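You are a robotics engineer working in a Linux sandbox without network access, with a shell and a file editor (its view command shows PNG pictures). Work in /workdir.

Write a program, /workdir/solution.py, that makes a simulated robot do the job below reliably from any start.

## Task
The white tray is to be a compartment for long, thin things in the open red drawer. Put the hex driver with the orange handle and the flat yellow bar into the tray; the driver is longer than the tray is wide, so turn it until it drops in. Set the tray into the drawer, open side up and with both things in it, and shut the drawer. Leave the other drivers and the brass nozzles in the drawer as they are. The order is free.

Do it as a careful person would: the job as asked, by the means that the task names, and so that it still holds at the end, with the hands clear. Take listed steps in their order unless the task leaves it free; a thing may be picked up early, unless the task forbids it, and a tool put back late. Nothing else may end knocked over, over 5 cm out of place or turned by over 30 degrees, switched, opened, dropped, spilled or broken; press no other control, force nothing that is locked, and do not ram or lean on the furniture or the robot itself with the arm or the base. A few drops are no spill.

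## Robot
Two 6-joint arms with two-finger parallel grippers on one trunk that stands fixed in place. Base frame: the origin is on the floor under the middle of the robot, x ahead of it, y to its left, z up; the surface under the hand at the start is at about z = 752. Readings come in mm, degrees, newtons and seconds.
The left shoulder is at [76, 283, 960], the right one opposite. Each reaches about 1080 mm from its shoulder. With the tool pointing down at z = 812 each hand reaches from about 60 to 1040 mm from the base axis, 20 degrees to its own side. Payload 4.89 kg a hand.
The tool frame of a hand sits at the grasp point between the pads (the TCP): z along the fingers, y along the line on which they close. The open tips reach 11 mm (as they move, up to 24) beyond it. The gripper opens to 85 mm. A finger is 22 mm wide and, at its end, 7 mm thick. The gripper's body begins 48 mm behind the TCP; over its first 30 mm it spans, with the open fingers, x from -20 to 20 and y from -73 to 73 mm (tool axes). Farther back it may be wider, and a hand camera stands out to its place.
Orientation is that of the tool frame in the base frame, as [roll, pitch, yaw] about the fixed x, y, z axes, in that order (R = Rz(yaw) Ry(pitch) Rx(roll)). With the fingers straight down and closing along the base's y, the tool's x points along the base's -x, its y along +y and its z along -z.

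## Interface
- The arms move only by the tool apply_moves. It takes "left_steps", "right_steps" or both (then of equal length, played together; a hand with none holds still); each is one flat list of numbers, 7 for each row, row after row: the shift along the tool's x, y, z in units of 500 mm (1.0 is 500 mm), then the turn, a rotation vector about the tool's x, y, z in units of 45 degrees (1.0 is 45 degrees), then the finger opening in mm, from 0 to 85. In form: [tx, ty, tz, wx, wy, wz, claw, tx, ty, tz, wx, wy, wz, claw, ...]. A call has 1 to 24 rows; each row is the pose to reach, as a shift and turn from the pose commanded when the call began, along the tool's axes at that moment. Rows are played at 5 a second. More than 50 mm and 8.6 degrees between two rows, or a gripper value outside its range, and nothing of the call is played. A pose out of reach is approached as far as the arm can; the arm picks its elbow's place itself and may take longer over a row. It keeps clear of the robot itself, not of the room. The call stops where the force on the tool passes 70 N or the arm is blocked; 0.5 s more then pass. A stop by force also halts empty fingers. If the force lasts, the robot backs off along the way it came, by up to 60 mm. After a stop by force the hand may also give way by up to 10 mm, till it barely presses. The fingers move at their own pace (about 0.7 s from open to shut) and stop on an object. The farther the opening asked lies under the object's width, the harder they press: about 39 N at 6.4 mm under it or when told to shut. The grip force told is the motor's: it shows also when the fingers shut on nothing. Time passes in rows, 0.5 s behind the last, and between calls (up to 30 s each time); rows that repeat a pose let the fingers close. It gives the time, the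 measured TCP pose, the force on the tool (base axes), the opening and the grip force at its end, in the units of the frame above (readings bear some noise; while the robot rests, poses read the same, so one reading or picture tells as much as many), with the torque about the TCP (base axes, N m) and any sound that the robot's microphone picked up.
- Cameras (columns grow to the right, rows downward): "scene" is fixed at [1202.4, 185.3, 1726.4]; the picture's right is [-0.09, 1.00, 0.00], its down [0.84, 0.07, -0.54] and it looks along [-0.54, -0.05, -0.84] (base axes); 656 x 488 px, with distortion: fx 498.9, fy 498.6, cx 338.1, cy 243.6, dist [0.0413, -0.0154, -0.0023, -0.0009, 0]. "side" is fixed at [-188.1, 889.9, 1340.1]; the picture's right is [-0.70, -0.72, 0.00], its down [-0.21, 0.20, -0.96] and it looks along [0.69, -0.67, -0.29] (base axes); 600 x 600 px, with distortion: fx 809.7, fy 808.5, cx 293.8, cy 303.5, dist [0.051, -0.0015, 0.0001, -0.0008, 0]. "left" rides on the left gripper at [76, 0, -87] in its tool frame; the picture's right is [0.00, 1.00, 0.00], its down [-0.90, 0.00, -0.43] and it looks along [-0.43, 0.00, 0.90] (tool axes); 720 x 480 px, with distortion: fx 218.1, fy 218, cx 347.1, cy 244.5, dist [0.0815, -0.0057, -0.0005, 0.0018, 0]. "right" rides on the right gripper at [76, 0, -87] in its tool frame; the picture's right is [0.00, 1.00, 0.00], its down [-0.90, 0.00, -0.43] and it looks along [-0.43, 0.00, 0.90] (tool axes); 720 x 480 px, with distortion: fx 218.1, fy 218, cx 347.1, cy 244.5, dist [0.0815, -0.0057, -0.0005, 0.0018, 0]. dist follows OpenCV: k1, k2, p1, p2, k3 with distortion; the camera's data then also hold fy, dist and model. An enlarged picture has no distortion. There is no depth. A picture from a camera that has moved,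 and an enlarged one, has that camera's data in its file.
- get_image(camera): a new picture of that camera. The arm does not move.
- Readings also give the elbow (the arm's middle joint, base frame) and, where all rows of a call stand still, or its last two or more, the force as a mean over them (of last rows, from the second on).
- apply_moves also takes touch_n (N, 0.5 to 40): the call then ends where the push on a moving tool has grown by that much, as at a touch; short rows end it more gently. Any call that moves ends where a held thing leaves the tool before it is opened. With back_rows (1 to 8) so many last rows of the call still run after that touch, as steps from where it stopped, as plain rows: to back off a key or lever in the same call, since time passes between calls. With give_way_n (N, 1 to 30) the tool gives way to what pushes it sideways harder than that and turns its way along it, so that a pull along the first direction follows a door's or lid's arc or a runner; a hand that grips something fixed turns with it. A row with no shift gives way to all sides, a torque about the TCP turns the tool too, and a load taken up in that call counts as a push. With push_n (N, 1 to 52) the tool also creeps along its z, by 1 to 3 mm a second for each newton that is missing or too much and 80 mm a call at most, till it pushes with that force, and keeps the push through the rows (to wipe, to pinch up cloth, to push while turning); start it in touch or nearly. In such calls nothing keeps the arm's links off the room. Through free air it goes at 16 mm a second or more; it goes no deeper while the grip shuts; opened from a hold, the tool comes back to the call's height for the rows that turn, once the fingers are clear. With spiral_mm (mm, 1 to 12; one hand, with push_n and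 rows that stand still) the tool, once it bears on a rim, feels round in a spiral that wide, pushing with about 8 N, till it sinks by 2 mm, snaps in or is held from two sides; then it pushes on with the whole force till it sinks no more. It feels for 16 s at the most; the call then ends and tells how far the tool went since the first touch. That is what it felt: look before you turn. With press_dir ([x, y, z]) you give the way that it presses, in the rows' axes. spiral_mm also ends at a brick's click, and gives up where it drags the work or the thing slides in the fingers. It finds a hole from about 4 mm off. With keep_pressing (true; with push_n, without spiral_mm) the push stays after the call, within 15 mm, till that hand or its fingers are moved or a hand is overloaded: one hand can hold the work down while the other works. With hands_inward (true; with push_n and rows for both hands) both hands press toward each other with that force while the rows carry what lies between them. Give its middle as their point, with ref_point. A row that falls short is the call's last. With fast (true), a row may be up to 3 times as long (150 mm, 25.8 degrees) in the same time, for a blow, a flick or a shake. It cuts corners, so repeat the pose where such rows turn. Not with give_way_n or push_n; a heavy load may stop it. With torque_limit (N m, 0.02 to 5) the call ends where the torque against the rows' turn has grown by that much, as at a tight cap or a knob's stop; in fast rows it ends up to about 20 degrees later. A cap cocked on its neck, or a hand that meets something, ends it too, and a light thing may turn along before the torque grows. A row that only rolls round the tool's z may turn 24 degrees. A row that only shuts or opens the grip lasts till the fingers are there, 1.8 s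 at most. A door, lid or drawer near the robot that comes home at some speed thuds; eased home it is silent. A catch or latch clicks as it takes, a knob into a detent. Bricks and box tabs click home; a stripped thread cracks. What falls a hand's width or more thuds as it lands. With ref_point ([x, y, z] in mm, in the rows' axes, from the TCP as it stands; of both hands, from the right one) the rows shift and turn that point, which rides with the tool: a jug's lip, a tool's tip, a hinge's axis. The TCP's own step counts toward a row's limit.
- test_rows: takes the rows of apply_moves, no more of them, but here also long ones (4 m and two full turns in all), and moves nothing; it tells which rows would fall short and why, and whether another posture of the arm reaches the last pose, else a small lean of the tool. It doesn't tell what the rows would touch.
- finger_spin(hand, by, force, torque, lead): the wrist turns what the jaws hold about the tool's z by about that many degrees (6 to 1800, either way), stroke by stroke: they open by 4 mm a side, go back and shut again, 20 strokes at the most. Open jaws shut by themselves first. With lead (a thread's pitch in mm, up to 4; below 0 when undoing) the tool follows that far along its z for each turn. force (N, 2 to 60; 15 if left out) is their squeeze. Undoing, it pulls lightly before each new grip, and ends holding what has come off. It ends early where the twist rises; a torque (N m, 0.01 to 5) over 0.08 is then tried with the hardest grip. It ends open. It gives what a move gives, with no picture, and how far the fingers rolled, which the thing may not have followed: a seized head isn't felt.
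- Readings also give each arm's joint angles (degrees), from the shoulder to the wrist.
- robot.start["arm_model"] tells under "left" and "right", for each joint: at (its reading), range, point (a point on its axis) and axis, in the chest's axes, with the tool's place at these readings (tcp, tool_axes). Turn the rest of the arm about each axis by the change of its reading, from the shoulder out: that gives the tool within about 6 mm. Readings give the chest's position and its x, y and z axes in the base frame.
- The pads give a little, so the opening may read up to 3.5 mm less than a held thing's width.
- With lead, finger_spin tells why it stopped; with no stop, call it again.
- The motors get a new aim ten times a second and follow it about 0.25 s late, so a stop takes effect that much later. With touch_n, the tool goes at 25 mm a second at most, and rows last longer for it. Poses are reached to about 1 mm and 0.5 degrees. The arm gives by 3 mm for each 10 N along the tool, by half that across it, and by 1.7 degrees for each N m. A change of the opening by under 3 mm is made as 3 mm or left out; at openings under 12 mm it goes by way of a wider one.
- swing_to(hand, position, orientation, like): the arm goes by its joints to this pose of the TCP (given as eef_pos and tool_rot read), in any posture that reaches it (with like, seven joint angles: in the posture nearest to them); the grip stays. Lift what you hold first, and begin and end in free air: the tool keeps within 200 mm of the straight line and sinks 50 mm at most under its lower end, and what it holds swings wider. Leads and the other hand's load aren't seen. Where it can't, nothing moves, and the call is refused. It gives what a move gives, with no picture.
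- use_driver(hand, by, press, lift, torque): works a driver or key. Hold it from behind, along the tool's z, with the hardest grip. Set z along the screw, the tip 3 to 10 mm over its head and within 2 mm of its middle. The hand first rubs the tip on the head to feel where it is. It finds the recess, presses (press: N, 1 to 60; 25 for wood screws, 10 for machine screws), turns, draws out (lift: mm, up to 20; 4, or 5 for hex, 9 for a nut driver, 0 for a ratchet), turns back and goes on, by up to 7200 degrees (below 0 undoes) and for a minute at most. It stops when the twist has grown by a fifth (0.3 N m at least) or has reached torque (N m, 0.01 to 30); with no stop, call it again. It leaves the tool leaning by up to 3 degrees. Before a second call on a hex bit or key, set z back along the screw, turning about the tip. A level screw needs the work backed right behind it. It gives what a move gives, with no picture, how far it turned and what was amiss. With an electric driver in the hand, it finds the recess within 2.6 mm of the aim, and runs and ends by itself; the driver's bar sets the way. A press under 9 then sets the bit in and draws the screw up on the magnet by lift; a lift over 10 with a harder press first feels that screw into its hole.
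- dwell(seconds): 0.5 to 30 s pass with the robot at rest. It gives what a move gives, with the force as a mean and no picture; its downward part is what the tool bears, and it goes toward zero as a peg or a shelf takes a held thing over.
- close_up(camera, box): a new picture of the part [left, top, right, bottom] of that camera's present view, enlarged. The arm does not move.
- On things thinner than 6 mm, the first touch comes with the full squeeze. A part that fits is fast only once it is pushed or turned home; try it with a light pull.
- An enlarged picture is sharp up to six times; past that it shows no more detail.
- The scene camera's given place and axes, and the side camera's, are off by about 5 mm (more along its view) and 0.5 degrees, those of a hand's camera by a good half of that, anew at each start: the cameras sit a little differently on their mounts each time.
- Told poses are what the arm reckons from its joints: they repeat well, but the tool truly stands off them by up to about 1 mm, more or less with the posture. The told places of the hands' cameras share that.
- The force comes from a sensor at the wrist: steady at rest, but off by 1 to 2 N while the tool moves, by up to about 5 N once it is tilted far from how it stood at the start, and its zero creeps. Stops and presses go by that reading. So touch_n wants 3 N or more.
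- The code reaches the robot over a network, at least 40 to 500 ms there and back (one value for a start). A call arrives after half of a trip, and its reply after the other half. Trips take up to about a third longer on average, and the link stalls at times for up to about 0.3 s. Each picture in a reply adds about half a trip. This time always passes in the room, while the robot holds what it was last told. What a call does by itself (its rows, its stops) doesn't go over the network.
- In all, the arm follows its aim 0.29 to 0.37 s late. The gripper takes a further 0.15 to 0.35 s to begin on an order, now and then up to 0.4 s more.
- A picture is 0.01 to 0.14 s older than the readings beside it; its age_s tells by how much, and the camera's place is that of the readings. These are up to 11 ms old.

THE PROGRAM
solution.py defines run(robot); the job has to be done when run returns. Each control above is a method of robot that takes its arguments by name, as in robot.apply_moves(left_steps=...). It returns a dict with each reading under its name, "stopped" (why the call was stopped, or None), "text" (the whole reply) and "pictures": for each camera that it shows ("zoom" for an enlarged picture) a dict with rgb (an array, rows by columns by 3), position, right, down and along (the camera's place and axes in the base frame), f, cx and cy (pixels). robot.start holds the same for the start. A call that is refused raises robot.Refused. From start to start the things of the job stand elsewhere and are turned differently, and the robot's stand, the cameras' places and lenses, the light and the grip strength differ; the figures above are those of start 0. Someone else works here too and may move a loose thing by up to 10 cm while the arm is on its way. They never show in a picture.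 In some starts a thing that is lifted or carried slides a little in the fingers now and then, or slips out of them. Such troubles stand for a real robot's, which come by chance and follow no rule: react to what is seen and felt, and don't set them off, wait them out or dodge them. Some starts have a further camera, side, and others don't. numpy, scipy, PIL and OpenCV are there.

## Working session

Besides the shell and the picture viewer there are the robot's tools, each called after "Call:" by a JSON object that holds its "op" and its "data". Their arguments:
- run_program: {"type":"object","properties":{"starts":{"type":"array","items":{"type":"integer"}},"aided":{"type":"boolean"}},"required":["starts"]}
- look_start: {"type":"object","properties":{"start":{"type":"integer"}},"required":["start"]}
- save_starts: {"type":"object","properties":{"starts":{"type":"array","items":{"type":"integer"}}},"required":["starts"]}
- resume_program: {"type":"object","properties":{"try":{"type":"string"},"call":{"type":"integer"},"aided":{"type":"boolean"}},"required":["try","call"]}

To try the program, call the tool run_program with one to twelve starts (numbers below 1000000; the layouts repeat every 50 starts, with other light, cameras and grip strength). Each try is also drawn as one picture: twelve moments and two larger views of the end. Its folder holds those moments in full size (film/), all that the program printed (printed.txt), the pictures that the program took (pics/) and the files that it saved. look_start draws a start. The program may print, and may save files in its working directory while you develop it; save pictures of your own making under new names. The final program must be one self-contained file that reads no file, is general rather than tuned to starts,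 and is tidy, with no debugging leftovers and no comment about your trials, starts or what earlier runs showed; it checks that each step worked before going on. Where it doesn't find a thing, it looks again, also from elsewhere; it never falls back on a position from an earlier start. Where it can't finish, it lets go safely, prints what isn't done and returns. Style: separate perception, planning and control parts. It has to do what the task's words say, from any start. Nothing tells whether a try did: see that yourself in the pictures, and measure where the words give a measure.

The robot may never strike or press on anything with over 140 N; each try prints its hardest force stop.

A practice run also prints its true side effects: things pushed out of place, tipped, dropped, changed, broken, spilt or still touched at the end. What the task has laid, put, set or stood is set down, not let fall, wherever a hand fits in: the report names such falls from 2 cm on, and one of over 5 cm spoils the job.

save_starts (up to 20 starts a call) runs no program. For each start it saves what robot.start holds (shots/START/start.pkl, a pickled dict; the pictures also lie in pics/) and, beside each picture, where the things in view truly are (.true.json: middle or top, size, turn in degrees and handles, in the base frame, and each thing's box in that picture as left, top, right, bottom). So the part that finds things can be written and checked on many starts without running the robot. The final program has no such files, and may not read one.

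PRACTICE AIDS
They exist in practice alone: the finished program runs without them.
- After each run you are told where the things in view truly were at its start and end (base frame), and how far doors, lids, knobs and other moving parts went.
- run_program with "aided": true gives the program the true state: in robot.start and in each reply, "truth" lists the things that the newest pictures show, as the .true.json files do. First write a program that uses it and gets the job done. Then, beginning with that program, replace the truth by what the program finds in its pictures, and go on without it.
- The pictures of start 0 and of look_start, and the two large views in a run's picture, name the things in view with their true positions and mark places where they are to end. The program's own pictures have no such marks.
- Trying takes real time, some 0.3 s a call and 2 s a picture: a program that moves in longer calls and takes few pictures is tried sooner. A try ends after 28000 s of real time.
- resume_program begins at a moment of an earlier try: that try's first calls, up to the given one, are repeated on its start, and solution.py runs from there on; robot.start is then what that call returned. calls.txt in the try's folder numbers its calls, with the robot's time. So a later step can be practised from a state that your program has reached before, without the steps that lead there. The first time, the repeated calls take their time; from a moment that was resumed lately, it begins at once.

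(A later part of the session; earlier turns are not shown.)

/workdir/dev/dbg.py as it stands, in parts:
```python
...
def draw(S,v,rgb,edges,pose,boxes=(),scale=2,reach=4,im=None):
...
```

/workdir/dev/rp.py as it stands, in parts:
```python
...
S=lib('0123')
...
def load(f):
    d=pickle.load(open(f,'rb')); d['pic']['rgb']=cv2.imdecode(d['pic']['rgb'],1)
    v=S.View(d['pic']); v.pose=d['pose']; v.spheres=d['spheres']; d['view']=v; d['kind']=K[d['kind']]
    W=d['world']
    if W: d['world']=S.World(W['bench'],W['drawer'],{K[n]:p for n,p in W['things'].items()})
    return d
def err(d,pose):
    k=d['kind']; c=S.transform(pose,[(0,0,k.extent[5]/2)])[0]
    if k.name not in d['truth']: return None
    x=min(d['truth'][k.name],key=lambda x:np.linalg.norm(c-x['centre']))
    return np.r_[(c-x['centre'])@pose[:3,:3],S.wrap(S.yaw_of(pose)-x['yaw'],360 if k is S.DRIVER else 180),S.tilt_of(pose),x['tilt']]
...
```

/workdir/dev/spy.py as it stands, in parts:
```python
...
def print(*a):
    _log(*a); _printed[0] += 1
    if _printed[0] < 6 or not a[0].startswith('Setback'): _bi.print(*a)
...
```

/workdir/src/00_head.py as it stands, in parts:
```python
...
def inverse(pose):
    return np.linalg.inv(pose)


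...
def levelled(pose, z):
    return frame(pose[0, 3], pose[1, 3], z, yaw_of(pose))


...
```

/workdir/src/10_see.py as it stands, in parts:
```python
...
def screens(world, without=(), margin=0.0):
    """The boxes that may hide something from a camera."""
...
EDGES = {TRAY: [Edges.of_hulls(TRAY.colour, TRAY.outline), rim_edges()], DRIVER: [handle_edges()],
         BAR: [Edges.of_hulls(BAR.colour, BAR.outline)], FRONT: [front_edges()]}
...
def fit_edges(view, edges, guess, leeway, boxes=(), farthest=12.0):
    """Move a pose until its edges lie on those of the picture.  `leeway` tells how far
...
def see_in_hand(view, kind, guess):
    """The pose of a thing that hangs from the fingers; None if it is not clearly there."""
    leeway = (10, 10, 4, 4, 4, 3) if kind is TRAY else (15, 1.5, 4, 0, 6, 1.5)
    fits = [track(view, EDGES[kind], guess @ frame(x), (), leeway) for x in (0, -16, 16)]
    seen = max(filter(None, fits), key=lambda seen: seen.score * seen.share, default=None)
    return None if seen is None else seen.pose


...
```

```bash
cd /workdir; cat dev/spy.py dev/rp.py dev/sim.py dev/ed.py dev/t13.py dev/dbg.py; cat b.sh; ls runs | tail -30; ls runs/011_start11 | head -80
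```

```text
# ---- development only ----
import time as _time
import pickle as _pk
import builtins as _bi
np.set_printoptions(suppress=True, precision=1, linewidth=200)
_truth = {}
_logf = open('log.txt', 'w')
def _log(*a): _bi.print(*a, file=_logf, flush=True)
_printed = [0]
def print(*a):
    _log(*a); _printed[0] += 1
    if _printed[0] < 6 or not a[0].startswith('Setback'): _bi.print(*a)
_names = {'sorting tray': TRAY, 'hex driver': DRIVER, 'test bar': BAR}
class _Spy:
    def __init__(s, robot): s._r = robot; s.n = 0; s.t = 0; s.keep(robot.start)
    def keep(s, r):
        s.t = r.get('time_s', s.t)
        t = r.get('truth'); t = t['things'] if isinstance(t, dict) else t
        if t and r.get('pictures'):
            _truth.clear()
            for x in t:
                if x['name'] in _names: _truth.setdefault(_names[x['name']], []).append(x)
    def __getattr__(s, a):
        f = getattr(s._r, a)
        if a in ('start', 'Refused'): return f
        def g(**k):
            r = f(**k); s.n += 1; s.keep(r)
            if a == 'apply_moves':
                h = 'left' if 'left_steps' in k else 'right'
                ex = [l for l in r['text'].split('\n') if not l.startswith(('left', 'right', 'chest', 'time'))]
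                ex = [e.replace('the force on the tool changed by as much as was asked; the commanded pose now li', 'TOUCH|').split('|')[0] for e in ex]
                if ex: _log(f'   #{s.n} t{s.t} {h}', r[h + '_eef_pos'], 'F', r[h + '_contact_force'], 'gap', r[h + '_finger_gap'], [e[:140] for e in ex])
            return r
        return g
def _err(kind, pose):
    c = transform(pose, [(0, 0, kind.extent[5] / 2)])[0]
    o = f'{kind.name} {c} yaw {yaw_of(pose):.1f} tilt {tilt_of(pose):.1f}'
    if kind in _truth:
        x = min(_truth[kind], key=lambda x: np.linalg.norm(c - x['centre']))
        e = (c - x['centre']) @ pose[:3, :3]
        o += f"  ERR {e} yaw {wrap(yaw_of(pose) - x['yaw'], 360 if kind is DRIVER else 180):.1f} tt {x['tilt']}"
    return o
def _wrapf(name, after):
    f = globals()[name]
    def g(*a, **k):
        r = f(*a, **k); after(r, *a, **k); return r
    globals()[name] = g
_depth = [0]
_init = View.__init__
def _init2(s, picture): _init(s, picture); s.picture = picture
View.__init__ = _init2
_count = [0]
def _world(world):
    return None if world is None else dict(bench=world.bench, drawer=world.drawer, things={k.name: p for k, p in world.things.items()}, clutter=world.clutter, contents=world.contents)
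def _dump(what, view, world, kind, guess, r):
    _count[0] += 1
    if _count[0] > 70: return
    pic = dict(view.picture); pic['rgb'] = cv2.imencode('.png', pic['rgb'])[1]
    _pk.dump(dict(what=what, pic=pic, pose=view.pose, spheres=view.spheres, world=_world(world), kind=kind.name, guess=guess, ok=r is not None,
                  truth={k.name: v for k, v in _truth.items()}), open(f'd{_spy.n:03d}_{_count[0]:03d}_{what}_{kind.name}.pkl', 'wb'))
_wrapf('settle', lambda r, view, world, kind, guess, *a, **k: _depth[0] or _dump('settle', view, world, kind, guess, r))
_wrapf('see_in_hand', lambda r, view, kind, guess: _dump('hand', view, None, kind, guess, r))
_search = search
def search(view, world, kind):
    _depth[0] += 1; r = _search(view, world, kind); _depth[0] -= 1; _dump('search', view, world, kind, None, r)
    _log(f'   #{_spy.n} search', kind.name + ' none' if r is None else _err(kind, r.pose) + f' sc {r.score:.2f} sh {r.share:.2f}'); return r
_wrapf('settle', lambda r, view, world, kind, *a, **k: _depth[0] or _log(f'   #{_spy.n} settle', kind.name + ' none' if r is None else _err(kind, r.pose) + f' sc {r.score:.2f} sh {r.share:.2f}'))
_wrapf('see_in_hand', lambda r, view, kind, guess: _log(f'   #{_spy.n} in hand', kind.name + ' none' if r is None else _err(kind, r) + f' moved {(inverse(guess) @ r)[:3, 3]}'))
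_wrapf('camera_shift', lambda r, *a: _log(f'   #{_spy.n} shift', r))
_wrapf('find_drawer', lambda r, *a: _log(f'   #{_spy.n} drawer', None if r is None else (r[:2, 3], round(float(yaw_of(r)), 2))))
_wrapf('find_bench', lambda r, *a: _log(f'   #{_spy.n} bench', None if r is None else r[:2, 3]))
_wrapf('find_clutter', lambda r, v, w: _log('   clutter', [(*(inverse(w.bench) @ p)[:2, 3].astype(int).tolist(), int(b[1]), int(b[3])) for p, b in r]))
_wrapf('find_contents', lambda r, v, w: _log('   contents', [(*(inverse(w.drawer) @ p)[:2, 3].astype(int).tolist(), int(yaw_of(p)), int(b[1]), int(b[3])) for p, b in r]))
def _desc(m, world, arms):
    _pk.dump(_world(world), open(f'w{_spy.n:03d}.pkl', 'wb'))
    if not m: _log(f'MOVE #{_spy.n} none'); return
    g = m.grasp
    _log(f"MOVE #{_spy.n} t{_spy.t} {g.hand} {g.kind.name} -> {m.goal} tilt {np.degrees(np.arccos(-g.tool[2, 2])):.0f} skew {angle_between(g.tool, g.held):.0f} cant {np.degrees(np.arcsin(g.tool[2, 1])):.0f} at {(g.tool @ frame(z=24))[:2, 3].round(0)} open {g.opening:.0f} bal {int(g.balanced)} cost {g.cost:.0f}")
_wrapf('plan_move', _desc)
_lower = Job.lower
def _lower2(s, hand, kind, goal, *a, **k):
    r = _lower(s, hand, kind, goal, *a, **k); _log(f'   #{_spy.n} lower', r, (s.body.pose(hand) - goal)[:3, 3]); return r
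Job.lower = _lower2
_run = run
def run(robot):
    global _spy
    _spy = _Spy(robot); t = _time.process_time(); _run(_spy); print(f'calls {_spy.n} time {_spy.t} cpu {round(_time.process_time() - t)}')
import pickle, glob, sys, cv2, numpy as np
from sim import lib
from dbg import draw
from util import tile
S=lib('0123')
np.set_printoptions(suppress=True,precision=1,linewidth=200)
K={k.name:k for k in (S.TRAY,S.DRIVER,S.BAR)}
def load(f):
    d=pickle.load(open(f,'rb')); d['pic']['rgb']=cv2.imdecode(d['pic']['rgb'],1)
    v=S.View(d['pic']); v.pose=d['pose']; v.spheres=d['spheres']; d['view']=v; d['kind']=K[d['kind']]
    W=d['world']
    if W: d['world']=S.World(W['bench'],W['drawer'],{K[n]:p for n,p in W['things'].items()})
    return d
def err(d,pose):
    k=d['kind']; c=S.transform(pose,[(0,0,k.extent[5]/2)])[0]
    if k.name not in d['truth']: return None
    x=min(d['truth'][k.name],key=lambda x:np.linalg.norm(c-x['centre']))
    return np.r_[(c-x['centre'])@pose[:3,:3],S.wrap(S.yaw_of(pose)-x['yaw'],360 if k is S.DRIVER else 180),S.tilt_of(pose),x['tilt']]
def loadw(f):
    W=pickle.load(open(f,'rb'))
    return S.World(W['bench'],W['drawer'],{K[n]:p for n,p in W['things'].items()},W['clutter'],W['contents'])
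def arms_of(s):
    st=pickle.load(open(f'/workdir/shots/{s%50}/start.pkl','rb')); return {h:S.Arm(st,h) for h in S.HANDS}
import sys,time,pickle,glob
import numpy as np
from util import truth, offset
def lib(parts=None):
    import types
    m=types.ModuleType('sol'); sys.modules['sol']=m
    src=''.join(open(f).read() for f in sorted(glob.glob('/workdir/src/[0-9]*.py')) if parts is None or f.split('/')[-1][0] in parts)
    open('/tmp/sol_lib.py','w').write(src)
    exec(compile(src,'/tmp/sol_lib.py','exec'),m.__dict__); return m
def true_world(S,s):
    off=offset(s); w=S.World(); F=S.frame
    w.bench=F(676+off[0],17+off[1]); w.drawer=F(378+off[0],17+off[1])
    for t in truth(s):
        if t['name']=='sorting tray': k=S.TRAY
        elif t['name']=='test bar': k=S.BAR
        elif t['name']=='hex driver' and t['centre'][2]>900: k=S.DRIVER
        else: continue
        w.things[k]=F(*t['centre'][:2],900,t['yaw'])
    O=F(*off)
    w.clutter=[(O@F(x,y,900,a),(-l,l,-b,b,0,30)) for x,y,a,l,b in ((1036,310,0,18,18),(1106,370,25,18,18),(1176,280,50,18,18),(1140,120,30,27,12),(1040,525,0,42,72))]
    w.contents=[(O@F(548,y,752),(-9,9,-9,9,0,22)) for y in (-193,-157,-103,-64,-10)]+[(O@F(456,137,752,-78),(-77,77,-11,11,0,22)),(O@F(647,132,752,-77),(-77,77,-11,11,0,22))]
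    return w
def desc(S,g):
    z=g.tool[:3,2]
    return f"{g.hand} {g.kind.name} tilt {np.degrees(np.arccos(-z[2])):.0f} skew {S.angle_between(g.tool,g.held):.0f} cant {np.degrees(np.arcsin(g.tool[2,1])):.0f} at {(g.tool@S.frame(z=24))[:2,3].round(0)} open {g.opening:.0f} bal {int(g.balanced)} cost {g.cost:.0f}"
def play(S,w,arms,verbose=True):
    log=[]
    for it in range(8):
        if not w.on_bench(S.TRAY) and not w.loose_tools(): return True,log
        t=time.time(); m=S.plan_move(w,arms); dt=time.time()-t
        if not m: log.append('   NO MOVE'); return False,log
        g=m.grasp; arm=arms[g.hand]
        now=S.frame(z=g.lift_height())@g.pick_pose(w)
        place,c=S.best_place(w,arm,g.kind,g.held,m.goals(w),now)
        home=w.bench@S.frame(-150,200*arm.side,1150)@S.TOOL_DOWN
        p0=S.plan_path(S.Room(w),arm,home,g.hover_pose(w),g.opening)
        p=S.plan_carry(w,arm,g,g.held,now,place)
        log.append(f"   {desc(S,g)} -> {m.goal} {place[:2,3].round(0)} yaw {S.yaw_of(place):.0f} c {c:.0f} paths {None if p0 is None else len(p0)} {None if p is None else len(p)} t {dt:.1f}")
        if p is None or p0 is None: return False,log
        w=S.moved(w,g.kind,place)
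    return False,log
if __name__=='__main__':
    S=lib('02')
    for s in map(int,sys.argv[1:]):
        st=pickle.load(open(f'/workdir/shots/{s}/start.pkl','rb'))
        arms={h:S.Arm(st,h) for h in S.HANDS}
        if s==0:
            for h in arms:
                a=arms[h]; print(a.base,a.offsets.round(1),a.upper,a.fore,a.wrist,a.tool)
        ok,log=play(S,true_world(S,s),arms); print(s,ok); print('\n'.join(log),flush=True)
H,P,L,C,J=['/workdir/src/'+f for f in ('00_head.py','10_see.py','20_plan.py','30_control.py','40_job.py')]
def sub(f,a,b):
    s=open(f).read(); assert s.count(a)==1,(f,s.count(a),a); open(f,'w').write(s.replace(a,b))
def between(f,a,b,new):
    s=open(f).read(); assert s.count(a)==1,(f,s.count(a),a); i=s.index(a); j=s.index(b,i+len(a)) if b else len(s); open(f,'w').write(s[:i]+new+s[j:])
from rp import *
import sys
# replay all dumps
import collections
stats=collections.defaultdict(list)
for f in sorted(sum((glob.glob(a) for a in sys.argv[1:]),[])):
    d=load(f); v=d['view']; k=d['kind']
    if d['what']=='settle': r=S.settle(v,d['world'],k,d['guess'])
    elif d['what']=='search': r=S.search(v,d['world'],k)
    else:
        r=S.see_in_hand(v,k,d['guess']); r=None if r is None else S.Sighting(r)
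    e=None if r is None else err(d,r.pose)
    bad=e is not None and (np.abs(e[:3]).max()>3.5 or abs(e[3])>2.5 or abs(e[4]-e[5])>3)
    if (r is None and (d['ok'] or d['what']!='search')) or bad: print(f.split('runs/')[1],'was',d['ok'],'now',e,r and (round(r.score,2),round(r.share,2)), 'dist',int(np.linalg.norm(v.position-d['truth'][k.name][0]['centre'])) if k.name in d['truth'] else None)
    stats[d['what'],k.name].append(np.full(6,np.nan) if e is None else e)
for key,a in sorted(stats.items()):
    a=np.array(a); print(key,len(a),'found',np.isfinite(a[:,0]).sum(),'mean',np.nanmean(a,0)[:4],'sd',np.nanstd(a,0)[:4])
import numpy as np, cv2
def draw(S,v,rgb,edges,pose,boxes=(),scale=2,reach=4,im=None):
    im=cv2.resize(rgb,None,fx=scale,fy=scale,interpolation=cv2.INTER_CUBIC) if im is None else im
    e,sh=S.outline_in_sight(v,edges,pose,boxes)
    if not len(e.points): return im
    n,o,g=S.find_edges(v,e,pose,reach)
    px=v.project(S.transform(pose,e.points))
    for p,nn,oo,gg in zip(px,n,o,g):
        a=(p+.5)*scale-.5
        ok=np.isfinite(oo)
        cv2.circle(im,tuple(np.int32(a*8)),10,(0,200,0) if ok and abs(oo)<1.5*np.hypot(.8,.6/gg) else (0,0,255) if ok else (255,0,255),-1,cv2.LINE_AA,3)
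    return im
#!/bin/bash
cd /workdir; cat src/[0-9]*.py "$@" > solution.py; python3 -c "import ast;ast.parse(open('solution.py').read())"; python3 -m pyflakes solution.py 2>/dev/null; wc -l solution.py
003_start0
004_start0
005_start0
006_start0
007_start0
008_start0
008_start1
008_start2
009_start0
009_start1
009_start2
010_start0
010_start1
010_start2
010_start3
010_start4
010_start5
010_start7
010_start8
011_start10
011_start11
011_start12
011_start13
011_start14
011_start15
011_start16
011_start17
011_start18
011_start19
calls.txt
d006_001_search_tray.pkl
d007_002_settle_tray.pkl
d007_003_search_driver.pkl
d008_004_settle_driver.pkl
d008_005_search_bar.pkl
d009_006_settle_bar.pkl
d012_007_search_tray.pkl
d012_008_search_driver.pkl
d012_009_search_bar.pkl
d013_010_settle_bar.pkl
d016_011_settle_tray.pkl
d021_012_hand_tray.pkl
d023_013_hand_tray.pkl
d028_014_settle_tray.pkl
d031_015_settle_driver.pkl
d036_016_hand_driver.pkl
d038_017_hand_driver.pkl
d038_018_settle_tray.pkl
d043_019_settle_tray.pkl
d043_020_settle_driver.pkl
d045_021_settle_bar.pkl
d050_022_hand_bar.pkl
d052_023_hand_bar.pkl
d052_024_settle_tray.pkl
d057_025_settle_tray.pkl
d057_026_settle_bar.pkl
d060_027_settle_tray.pkl
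d060_028_settle_driver.pkl
d060_029_settle_bar.pkl
d065_030_hand_tray.pkl
d067_031_hand_tray.pkl
d069_032_hand_tray.pkl
d073_033_hand_tray.pkl
d077_034_hand_tray.pkl
d081_035_hand_tray.pkl
d085_036_hand_tray.pkl
d089_037_hand_tray.pkl
d090_038_hand_tray.pkl
d092_039_hand_tray.pkl
d096_040_hand_tray.pkl
d100_041_hand_tray.pkl
d104_042_hand_tray.pkl
d108_043_hand_tray.pkl
d112_044_hand_tray.pkl
d116_045_hand_tray.pkl
d121_046_search_tray.pkl
d122_047_settle_tray.pkl
d124_048_search_driver.pkl
d125_049_settle_driver.pkl
d127_050_settle_bar.pkl
d128_051_search_bar.pkl
d130_052_settle_tray.pkl
d130_053_settle_driver.pkl
d130_054_settle_bar.pkl
d138_055_search_tray.pkl
d139_056_settle_tray.pkl
d141_057_search_driver.pkl
d142_058_settle_driver.pkl
d144_059_search_bar.pkl
d145_060_settle_bar.pkl
d147_061_settle_tray.pkl
d147_062_settle_driver.pkl
d147_063_settle_bar.pkl
d152_064_hand_tray.pkl
d154_065_hand_tray.pkl
d159_066_settle_tray.pkl
d159_067_settle_driver.pkl
d159_068_settle_bar.pkl
film
film.png
log.txt
pics
printed.txt
solution.py
w013.pkl
w028.pkl
w043.pkl
w057.pkl
w125.pkl
```

```bash
cd /workdir; cat runs/011_start11/log.txt | cut -c1-200 | head -150
```

```text
   #0 shift [-5.4 -3.1 -1.7]
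   #0 shift [-2.8  1.2  0.5]
   #0 drawer (array([375.8, -30.3]), 0.08)
   #0 bench [673.8 -29.9]
   #3 shift [-5.1 -2.9 -1.7]
   #3 drawer (array([373.7, -29.5]), 0.12)
   #3 drawer (array([375., -30.]), 0.09)
   #3 bench [673.  -29.5]
   contents [(77, 117, -78, 77, 10), (268, 112, -76, 77, 10), (170, -30, 90, 6, 5), (171, -83, 90, 6, 6), (171, -122, 90, 6, 6), (169, -176, 90, 7, 6), (169, -212, 90, 7, 6)]
   #6 shift [-2.5  1.1  0.5]
   #6 search tray [1002.1   70.2  911. ] yaw 94.2 tilt 0.0  ERR [-1.9 -1.   0. ] yaw 0.2 tt 0 sc 1.00 sh 0.99
   #7 settle tray [1001.6   71.8  911. ] yaw 94.1 tilt 0.0  ERR [-0.3 -0.6  0. ] yaw 0.1 tt 0 sc 1.00 sh 1.00
   #7 search driver [855.8 375.3 910. ] yaw -51.5 tilt 0.0  ERR [-0.2 -1.3  0. ] yaw 0.5 tt 0 sc 1.00 sh 1.00
   #8 settle driver [856.7 376.2 910. ] yaw -51.7 tilt 0.0  ERR [-0.3 -0.2  0. ] yaw 0.3 tt 0 sc 0.94 sh 1.00
   #8 search bar [812.  -89.7 905. ] yaw 159.3 tilt 0.0  ERR [-0.6  1.6  0. ] yaw -0.7 tt 0 sc 1.00 sh 1.00
   #9 settle bar [812.3 -88.9 905. ] yaw 159.5 tilt 0.0  ERR [-0.6  0.8  0. ] yaw -0.5 tt 0 sc 1.00 sh 1.00
   #12 shift [-5.9 -2.5 -1.2]
   #12 search tray none
   #12 search driver none
   #12 search bar [811.6 -86.8 905. ] yaw 159.5 tilt 0.0  ERR [ 0.8 -1.   0. ] yaw -0.5 tt 0 sc 1.00 sh 1.00
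   #13 settle bar [812.  -87.5 905. ] yaw 159.5 tilt 0.0  ERR [ 0.2 -0.5  0. ] yaw -0.5 tt 0 sc 0.99 sh 1.00
   clutter [(457, 541, 31, 30), (474, 438, 26, 7), (524, 351, 16, 15), (467, 291, 28, 17), (473, 103, 25, 17)]
MOVE #13 t26.5 left tray -> bench tilt 24 skew 12 cant 0 at [-4. 58.] open 28 bal 1 cost 34
   #16 settle tray [1000.5   72.4  911. ] yaw 94.2 tilt 0.0  ERR [0.4 0.5 0. ] yaw 0.2 tt 0 sc 1.00 sh 0.84
   #21 in hand tray [996.8  83.9 946.3] yaw 106.3 tilt 0.5  ERR [ 0.9 -0.1  0.3] yaw 0.3 tt 1 moved [ 0.1  0.7 -0.1]
   #23 in hand tray [873.  115.4 946.8] yaw 94.0 tilt 0.4  ERR [0.5 1.  0.8] yaw -0.0 tt 0 moved [-0.2 -0.2  0.4]
   #25 t56.1 left [814.5, 118.0, 931.1] F [0.6, 0.6, 0.9] gap 3.0 ['stopped in row 3 (left hand): TOUCH']
   #25 lower True [0.  0.3 0.4]
   #28 settle tray [872.8 116.1 911. ] yaw 94.5 tilt 0.0  ERR [0.1 0.2 0. ] yaw 0.5 tt 0 sc 1.00 sh 0.77
MOVE #28 t59.8 left driver -> tray tilt 0 skew 0 cant 0 at [-24.   0.] open 37 bal 1 cost 0
   #31 settle driver [857.4 375.1 910. ] yaw -51.7 tilt 0.0  ERR [ 1.  -0.2  0. ] yaw 0.3 tt 0 sc 0.98 sh 1.00
   #36 in hand driver [858.1 374.6 944.3] yaw -51.5 tilt 0.4  ERR [ 1.8 -0.1 -1.7] yaw 0.5 tt 0 moved [ 0.4 -0.5 -1. ]
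   #38 in hand driver [854.8 114.5 950.3] yaw -85.7 tilt 0.3  ERR [ 1.5 -0.3 -0.7] yaw 0.3 tt 0 moved [ 0.1  0.1 -0.1]
   #38 settle tray [873.5 114.8 911. ] yaw 94.4 tilt 0.0  ERR [-1.3 -0.4  0. ] yaw 0.4 tt 0 sc 0.99 sh 0.62
   #40 t83.5 left [854.5, 138.3, 928.4] F [0.2, 0.2, 1.9] gap 19.2 ['stopped in row 3 (left hand): TOUCH']
   #40 lower True [-0.4  0.4 -1.3]
   #43 settle tray [874.  114.6 911. ] yaw 94.5 tilt 0.0  ERR [-1.4 -0.8  0. ] yaw 0.5 tt 0 sc 1.00 sh 0.65
   #43 settle driver [856.4 114.6 913. ] yaw -85.6 tilt 0.0  ERR [0.4 0.4 0. ] yaw 0.4 tt 0 sc 0.98 sh 1.00
MOVE #43 t87.0 left bar -> tray tilt 12 skew 0 cant 0 at [-2.  0.] open 34 bal 1 cost 6
   #45 settle bar [813.5 -88.6 905. ] yaw 159.5 tilt 0.0  ERR [-1.6  0.1  0. ] yaw -0.5 tt 0 sc 1.00 sh 1.00
   #50 in hand bar [813.1 -89.7 940.9] yaw 159.6 tilt 0.2  ERR [-2.3 -0.1 -0.1] yaw -0.4 tt 1 moved [ 0.1  0.2 -0.6]
   #52 in hand bar [899.1 115.9 943.5] yaw 94.4 tilt 0.2  ERR [-2.1  0.  -0.5] yaw 0.4 tt 1 moved [-0.6  0.3 -0.7]
   #52 settle tray [873.1 114.7 911. ] yaw 94.4 tilt 0.0  ERR [-1.3  0.   0. ] yaw 0.4 tt 0 sc 0.98 sh 0.68
   #54 t107.6 left [898.3, 120.3, 930.9] F [0.2, 0.1, 1.1] gap 15.9 ['stopped in row 3 (left hand): TOUCH']
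   #54 lower True [ 0.1 -0.2 -0.8]
   #57 settle tray [873.2 114.8 911. ] yaw 94.3 tilt 0.0  ERR [-1.3 -0.1  0. ] yaw 0.3 tt 0 sc 1.00 sh 0.72
   #57 settle bar [898.1 115.6 908. ] yaw 94.4 tilt 0.0  ERR [-3.4  0.1  0. ] yaw 0.4 tt 0 sc 0.92 sh 1.00
MOVE #57 t110.9 left tray -> drawer tilt 0 skew 0 cant 0 at [ 0. 58.] open 21 bal 1 cost 10
   #60 settle tray [873.1 115.9 911. ] yaw 94.5 tilt 0.0  ERR [-0.1 -0.1  0. ] yaw 0.5 tt 0 sc 1.00 sh 0.80
   #60 settle driver [855.8 116.8 913. ] yaw -85.4 tilt 0.0  ERR [-1.8 -0.1  0. ] yaw 0.6 tt 0 sc 0.96 sh 0.55
   #60 settle bar [895.4 117.3 915. ] yaw 92.2 tilt 3.3  ERR [-2.   2.7  6.9] yaw -1.8 tt 0 sc 0.93 sh 1.00
   #65 in hand tray [872.  116.3 948.3] yaw 94.6 tilt 0.9  ERR [0.3 1.  1.2] yaw -0.4 tt 0 moved [0.2 1.  1.1]
   #67 in hand tray [551.7  65.6 794.8] yaw 101.4 tilt 6.2  ERR [0.5 1.5 4.8] yaw -0.6 tt 4 moved [-0.6  2.1 -3.8]
   #69 in hand tray [551.8  64.9 799. ] yaw 101.9 tilt 0.2  ERR [0.4 2.2 5. ] yaw -0.1 tt 4 moved [-0.3 -0.4  0.1]
   #71 t140.5 left [495.0, 51.3, 787.3] F [0.5, -0.2, 1.1] gap 3.3 ['stopped in row 3 (left hand): TOUCH']
   #72 lower False [-0.1  0.  35.3]
   #73 in hand tray [551.8  65.7 798.1] yaw 101.9 tilt 0.3  ERR [0.2 2.2 5.1] yaw -0.1 tt 4 moved [ 0.5 -0.1 -0.1]
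   #75 t146.5 left [495.4, 50.9, 787.1] F [0.5, 0.2, 0.9] gap 3.3 ['stopped in row 3 (left hand): TOUCH']
   #76 lower False [ 0.2 -0.1 35.8]
   #77 in hand tray [551.9  64.9 798.6] yaw 102.0 tilt 0.3  ERR [0.4 2.1 4.6] yaw 0.0 tt 4 moved [-0.2  0.1 -0. ]
   #79 t152.5 left [495.3, 51.2, 787.2] F [0.0, 0.0, 1.9] gap 3.3 ['stopped in row 3 (left hand): TOUCH']
   #80 lower False [-0.3 -0.  35.4]
   #81 in hand tray [551.5  65.3 798.4] yaw 102.0 tilt 0.3  ERR [-0.3  1.6  4.4] yaw 0.0 tt 4 moved [-0.  0. -0.]
   #83 t158.5 left [495.5, 51.0, 787.4] F [1.1, -0.1, 0.9] gap 3.3 ['stopped in row 3 (left hand): TOUCH']
   #84 lower False [-0.7 -0.3 36.1]
   #85 in hand tray [551.   65.4 799.1] yaw 102.4 tilt 0.2  ERR [-0.1  2.1  5.1] yaw 0.4 tt 4 moved [ 0.2  0.1 -0.1]
   #87 t164.5 left [495.3, 50.9, 787.4] F [-0.5, -0.1, 2.1] gap 3.3 ['stopped in row 3 (left hand): TOUCH']
   #88 lower False [ 0.2 -0.1 36.4]
   #89 in hand tray [551.8  65.  799.5] yaw 101.9 tilt 0.3  ERR [0.5 2.1 4.5] yaw -0.1 tt 4 moved [-0.1  0.2  0.1]
   #90 in hand tray [552.   65.1 798.2] yaw 102.0 tilt 1.2  ERR [0.5 1.8 4.3] yaw -0.0 tt 4 moved [-0.5  2.8 -3.9]
   #92 in hand tray [774.4  67.2 944. ] yaw 102.6 tilt 2.8  ERR [0.2 0.7 5. ] yaw 0.6 tt 3 moved [-0.6 -1.  -2. ]
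   #94 t175.1 left [714.6, 51.1, 938.6] F [0.0, -0.5, 1.4] gap 3.3 ['stopped in row 2 (left hand): TOUCH']
   #95 lower False [ 0.2 -0.3 36. ]
   #96 in hand tray [773.4  65.4 945.7] yaw 101.7 tilt 1.3  ERR [0.5 0.6 4.7] yaw 0.7 tt 4 moved [-0.  -0.5 -0.6]
   #98 t180.8 left [713.8, 51.3, 938.4] F [0.7, -0.5, 2.4] gap 3.3 ['stopped in row 3 (left hand): TOUCH']
   #99 lower False [ 0.3 -0.5 36.9]
   #100 in hand tray [772.8  65.2 947.7] yaw 101.8 tilt 0.2  ERR [0.2 0.2 5.6] yaw -0.2 tt 5 moved [ 0.3  0.3 -0.3]
   #102 t186.4 left [714.0, 50.4, 938.5] F [0.6, -0.5, 2.1] gap 3.3 ['stopped in row 3 (left hand): TOUCH']
   #103 lower False [ 0.5  0.2 35.8]
   #104 in hand tray [773.4  66.  946.5] yaw 102.3 tilt 0.4  ERR [0.1 0.6 5.5] yaw 0.3 tt 5 moved [-0.3 -0.1 -0.2]
   #106 t192.1 left [714.1, 50.7, 938.3] F [0.2, 0.1, 1.8] gap 3.3 ['stopped in row 2 (left hand): TOUCH']
   #107 lower False [-0.9 -0.4 35.9]
   #108 in hand tray [772.2  65.5 947.1] yaw 101.9 tilt 0.2  ERR [0.7 0.6 5.1] yaw -0.1 tt 5 moved [ 0.3 -0.3 -0.1]
   #110 t197.7 left [713.8, 50.2, 938.3] F [-0.5, 0.3, 2.1] gap 3.3 ['stopped in row 3 (left hand): TOUCH']
   #111 lower False [-0.3 -0.  36.5]
   #112 in hand tray [772.1  65.1 947.4] yaw 101.8 tilt 0.2  ERR [0.3 0.9 5.4] yaw -0.2 tt 5 moved [-0.2  0.4  0.1]
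   #114 t203.3 left [713.5, 51.1, 938.5] F [0.8, -0.2, 1.6] gap 3.3 ['stopped in row 3 (left hand): TOUCH']
   #115 lower False [-0.2 -0.5 35.8]
   #116 in hand tray [773.2  65.4 946.8] yaw 101.9 tilt 0.1  ERR [ 0.3 -0.2  4.8] yaw -0.1 tt 5 moved [ 0.2 -0.7  0. ]
Setback: the tray does not go down into its place.
   #117 t207.7 left [713.9, 50.4, 938.5] F [0.8, -0.5, 1.2] gap 3.3 ['stopped in row 2 (left hand): TOUCH']
Setback: the tray does not go down into its place.
   #121 shift [-2.7  1.2  0.7]
   #121 search tray [773.9  65.1 911. ] yaw 101.6 tilt 0.0  ERR [0.1 0.1 0. ] yaw -0.4 tt 0 sc 1.00 sh 1.00
   #122 settle tray [773.6  65.2 911. ] yaw 101.7 tilt 0.0  ERR [0.3 0.4 0. ] yaw -0.3 tt 0 sc 1.00 sh 1.00
   #124 shift [-2.6  0.9  0.5]
   #124 search driver [756.3  63.2 913. ] yaw -78.4 tilt 0.0  ERR [-0.1  0.3  0. ] yaw -0.4 tt 0 sc 0.99 sh 1.00
   #125 settle driver [756.2  63.  913. ] yaw -78.3 tilt 0.0  ERR [0.  0.2 0. ] yaw -0.3 tt 0 sc 0.99 sh 1.00
MOVE #125 t217.0 left bar -> tray tilt 12 skew 0 cant 0 at [-2.  0.] open 34 bal 1 cost 7
   #127 settle bar none
   #128 search bar [796.1  71.4 908. ] yaw 101.7 tilt 0.0  ERR [-0.4  1.   0. ] yaw -0.3 tt 0 sc 0.98 sh 1.00
Setback: the bar cannot be taken as planned.
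MOVE #128 t221.4 left tray -> drawer tilt 0 skew 0 cant 0 at [ 0. 58.] open 21 bal 1 cost 10
   #130 settle tray [773.4  65.3 911. ] yaw 101.8 tilt 0.0  ERR [0.5 0.5 0. ] yaw -0.2 tt 0 sc 1.00 sh 0.81
   #130 settle driver [755.9  64.2 913. ] yaw -78.2 tilt 0.0  ERR [-1.2  0.2  0. ] yaw -0.2 tt 0 sc 0.96 sh 0.55
   #130 settle bar [797.2  72.2 908. ] yaw 101.8 tilt 0.0  ERR [ 0.2 -0.3  0. ] yaw -0.2 tt 0 sc 0.86 sh 1.00
   #134 t234.3 left [716.6, 53.4, 964.8] F [-0.4, 0.1, 0.3] gap 0.0 ['stopped in row 4 (left hand): the held thing left the tool; the commanded pose is now the measured one']
Setback: the left hand did not get through (stopped in row 4 (left hand): the held thing left the tool; the commanded pose is now the measured one).
   #138 shift [-2.4  1.2  0.6]
   #138 search tray [772.3  64.9 911. ] yaw 101.7 tilt 0.0  ERR [-0.2 -0.2  0. ] yaw -0.3 tt 0 sc 1.00 sh 1.00
   #139 settle tray [772.1  64.9 911. ] yaw 101.7 tilt 0.0  ERR [-0.1 -0.1  0. ] yaw -0.3 tt 0 sc 1.00 sh 1.00
   #141 shift [-2.9  1.1  0.6]
   #141 search driver [749.7  63.  913. ] yaw -74.6 tilt 0.0  ERR [-0.  -0.3  0. ] yaw 0.4 tt 46 sc 1.00 sh 1.00
   #142 settle driver [749.7  63.  913. ] yaw -74.7 tilt 0.0  ERR [-0.1 -0.3  0. ] yaw 0.3 tt 46 sc 0.99 sh 1.00
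   #144 shift [-2.6  1.3  0.6]
   #144 search bar [798.4  72.3 908. ] yaw 101.3 tilt 0.0  ERR [ 0.2 -0.5  0. ] yaw 0.3 tt 0 sc 1.00 sh 1.00
   #145 settle bar [798.1  72.5 908. ] yaw 101.2 tilt 0.0  ERR [ 0.5 -0.2  0. ] yaw 0.2 tt 0 sc 1.00 sh 1.00
MOVE #145 t246.4 left tray -> drawer tilt 0 skew 0 cant 0 at [ 0. 58.] open 21 bal 1 cost 17
   #147 settle tray [771.7  65.4 911. ] yaw 101.8 tilt 0.0  ERR [0.4 0.3 0. ] yaw -0.2 tt 0 sc 1.00 sh 0.80
   #147 settle driver [749.2  63.1 913. ] yaw -74.6 tilt 0.0  ERR [-0.3 -0.7  0. ] yaw 0.4 tt 46 sc 0.95 sh 0.46
   #147 settle bar [798.2  72.9 908. ] yaw 101.2 tilt 0.0  ERR [ 0.8 -0.4  0. ] yaw 0.2 tt 0 sc 0.96 sh 1.00
   #152 in hand tray [771.5  66.  947.8] yaw 102.2 tilt 1.3  ERR [0.2 0.5 0.8] yaw 0.2 tt 0 moved [0.5 1.2 0.3]
   #154 in hand tray [551.1  66.7 798.4] yaw 102.1 tilt 0.5  ERR [0.9 0.8 1.4] yaw 0.1 tt 1 moved [0.2 0.2 0.1]
   #156 t268.0 left [496.0, 52.2, 781.5] F [0.3, -0.2, -0.6] gap 3.0 ['stopped in row 3 (left hand): TOUCH']
   #156 lower True [ 0.6 -0.1  2.8]
   #159 settle tray [552.8  64.9 763. ] yaw 102.1 tilt 0.0  ERR [-0.1  0.2  0. ] yaw 0.1 tt 0 sc 1.00 sh 0.78
   #159 settle driver [530.4  62.5 765. ] yaw -74.4 tilt 0.0  ERR [-0.6 -0.4  0. ] yaw -0.4 tt 46 sc 0.96 sh 0.54
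   #159 settle bar [579.2  72.3 760. ] yaw 101.4 tilt 0.0  ERR [ 0.3 -0.2  0. ] yaw 0.4 tt 0 sc 1.00 sh 1.00
   #167 t304.6 left [659.2, -29.8, 864.8] F [-1.6, 0.0, 0.4] gap 0.0 ['stopped in row 10 (left hand): TOUCH']
Done: both things lie in the tray, the tray is in the drawer, and the drawer is shut.
calls 169 time 311.0 cpu 29
```

```bash
cd /workdir/dev; cat > t16.py <<'E'
from rp import *
ims=[]
for f in sys.argv[1:]:
    d=load(f); v=d['view']; k=d['kind']
    r=S.see_in_hand(v,k,d['guess'])
    print(f,err(d,r), d['truth'][k.name][0])
    for e in S.EDGES[k]:
        leeway = (10, 10, 4, 4, 4, 3)
        s=S.fit_edges(v,e,d['guess'],leeway); print('  ',e.colour,err(d,s.pose),round(s.score,2),round(s.share,2),round(s.spread,2), S.Rotation.from_matrix((S.inverse(S.levelled(s.pose,0))@s.pose)[:3,:3]).as_rotvec(degrees=True))
        ims.append(draw(S,v,d['pic']['rgb'],e,s.pose,scale=1)[...,::-1])
cv2.imwrite('/workdir/v/a.png',np.vstack([np.hstack(ims[i:i+2]) for i in range(0,len(ims),2)]))
E
python3 t16.py ../runs/011_start11/d06[579]*hand_tray.pkl
```

```text
../runs/011_start11/d065_030_hand_tray.pkl [ 0.3  1.   1.2 -0.4  0.9  0. ] {'name': 'sorting tray', 'centre': [873.0, 116.0, 947.0], 'size': [170.0, 120.0, 22.0], 'yaw': -85.0, 'tilt': 0, 'foot_top_z': [936.0, 958.0]}
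   grey [ 0.3  1.   1.2 -0.4  0.9  0. ] 1.0 0.55 0.12 [0.9 0.1 0. ]
   white [ 0.1  0.7  0.5 -0.4  0.3  0. ] 1.0 0.58 0.12 [0.3 0.1 0. ]
../runs/011_start11/d067_031_hand_tray.pkl [ 0.5  1.5  4.8 -0.6  6.2  4. ] {'name': 'sorting tray', 'centre': [553.0, 65.0, 790.0], 'size': [170.0, 120.0, 22.0], 'yaw': -78.0, 'tilt': 4, 'foot_top_z': [772.0, 807.0]}
   grey [5.1 6.9 6.7 0.8 3.6 4. ] 0.23 0.54 0.33 [1.5 3.3 0. ]
   white [ 0.5  1.5  4.8 -0.6  6.2  4. ] 0.99 0.58 0.13 [4.1 4.6 0.2]
../runs/011_start11/d069_032_hand_tray.pkl [ 0.4  2.2  5.  -0.1  0.2  4. ] {'name': 'sorting tray', 'centre': [554.0, 65.0, 794.0], 'size': [170.0, 120.0, 22.0], 'yaw': -78.0, 'tilt': 4, 'foot_top_z': [779.0, 810.0]}
   grey [ 5.4  0.8  5.  -0.3  0.2  4. ] 0.25 0.55 0.7 [0.  0.2 0. ]
   white [ 0.4  2.2  5.  -0.1  0.2  4. ] 0.98 0.59 0.14 [-0.   0.2 -0. ]
```

View /workdir/v/a.png

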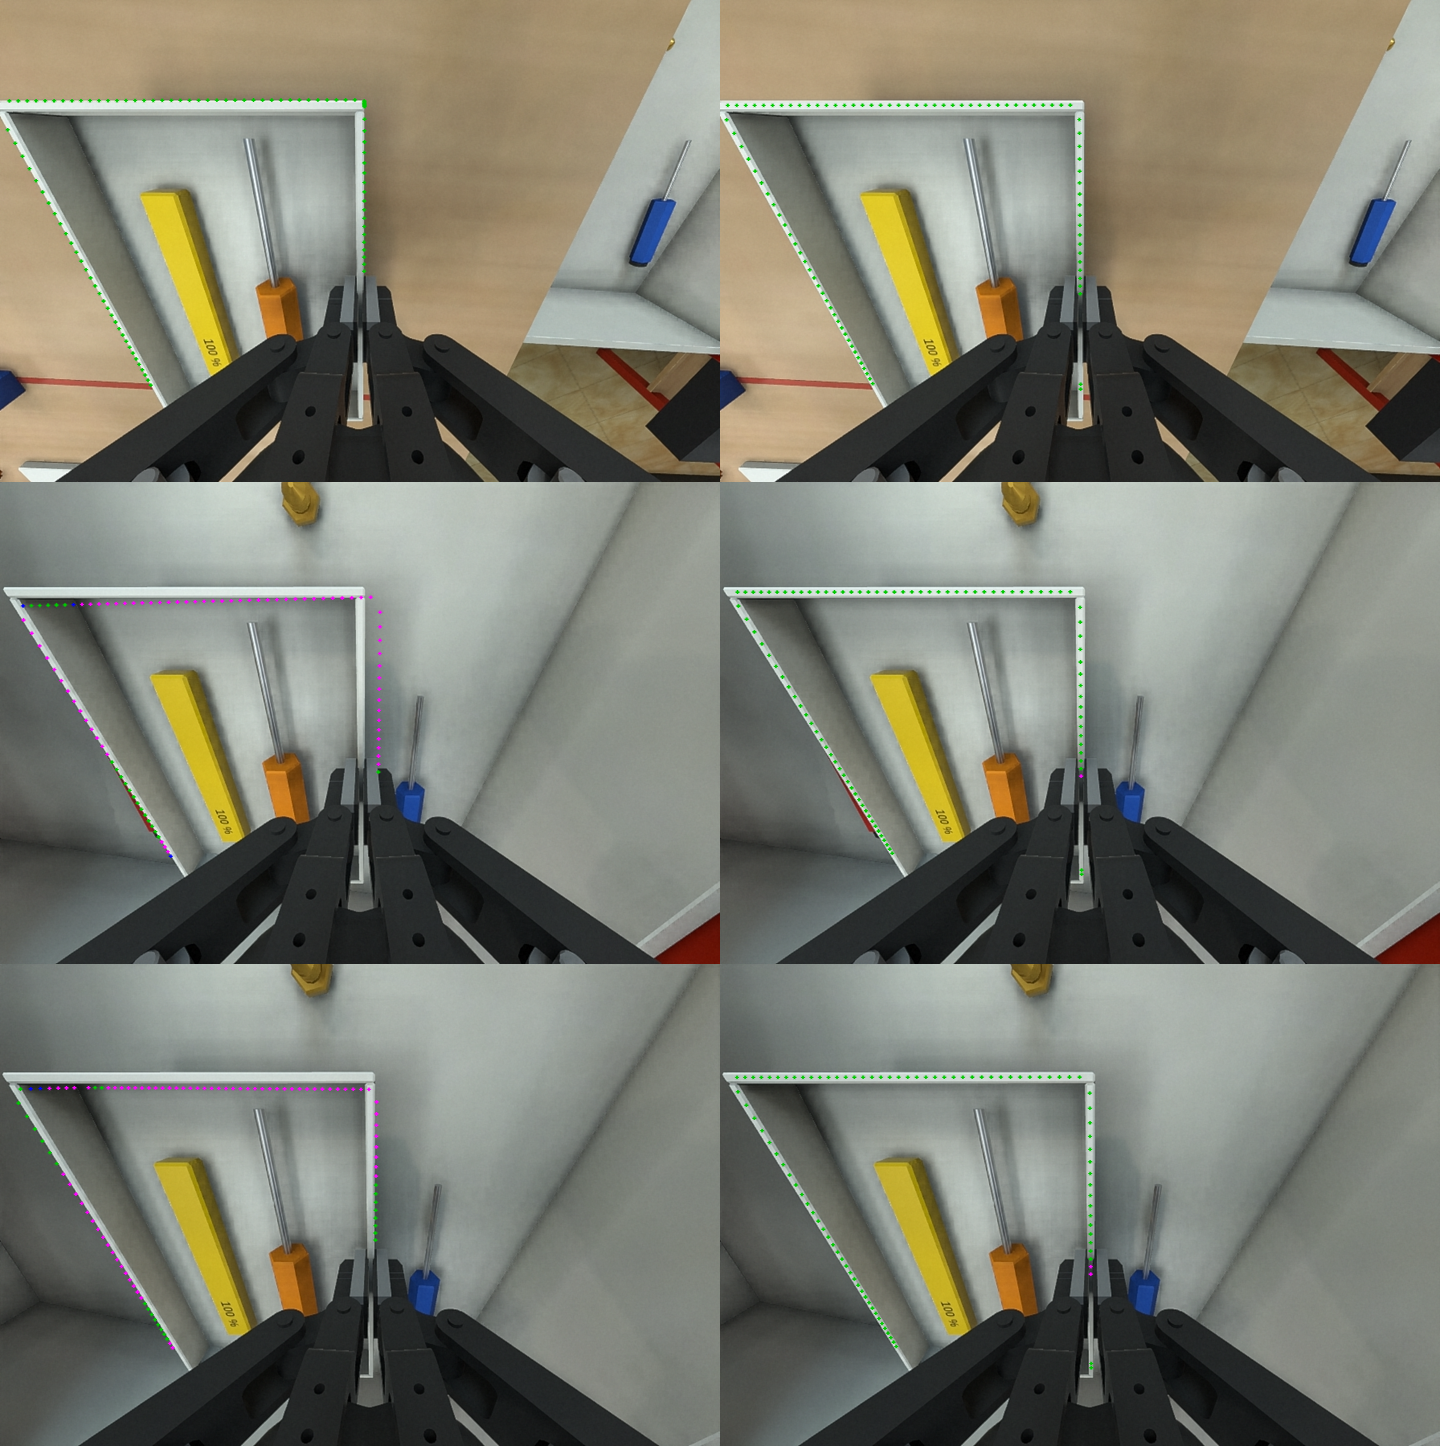

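```bash
cd /workdir/dev; cat > t17.py <<'E'
from rp import *
ims=[]
for f in sys.argv[1:]:
    d=load(f); v=d['view']; k=d['kind']; w=d['world']; boxes=S.screens(w,without=(k,))
    print(f,'guess',err(d,d['guess']))
    t=min(d['truth'][k.name],key=lambda x:np.linalg.norm(d['guess'][:3,3]-x['centre']))
    e=S.EDGES[k][0]
    for g,lee in ((d['guess'],(15,15,6,0,6,10)),(d['guess'],(15,15,0,0,0,10))):
        s=S.fit_edges(v,e,g,lee,boxes); print('  ',err(d,s.pose),round(s.score,2),round(s.share,2),round(s.spread,2))
        ims.append(draw(S,v,d['pic']['rgb'],e,s.pose,boxes,scale=1)[...,::-1])
    ims.append(cv2.cvtColor(np.uint8(v.maps[k.colour]*255),cv2.COLOR_GRAY2BGR))
cv2.imwrite('/workdir/v/a.png',np.vstack([np.hstack(ims[i:i+3]) for i in range(0,len(ims),3)]))
E
python3 t17.py ../runs/011_start11/d060_029*.pkl ../runs/011_start11/d127*.pkl ../runs/011_start11/d130_054*.pkl
```

```text
../runs/011_start11/d060_029_settle_bar.pkl guess [-2.3  0.1  0.   0.5  0.   0. ]
   [-2.   2.7  6.9 -1.8  3.3  0. ] 0.93 1.0 0.24
   [ 0.4 -0.3  0.   0.4  0.   0. ] 0.78 1.0 0.24
../runs/011_start11/d127_050_settle_bar.pkl guess [  41.1 -100.     9.3   -9.8    3.3    0. ]
   [  41.1 -100.     9.3   -9.8    3.3    0. ] 0.0 0.0 inf
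   [  41.1 -100.     9.3   -9.8    3.3    0. ] 0.0 0.0 inf
../runs/011_start11/d130_054_settle_bar.pkl guess [-0.2  1.2  0.  -0.2  0.   0. ]
   [-1.1  1.7  4.1 -1.7  2.3  0. ] 0.89 1.0 0.24
   [ 0.2 -0.3  0.  -0.2  0.   0. ] 0.86 1.0 0.24
```

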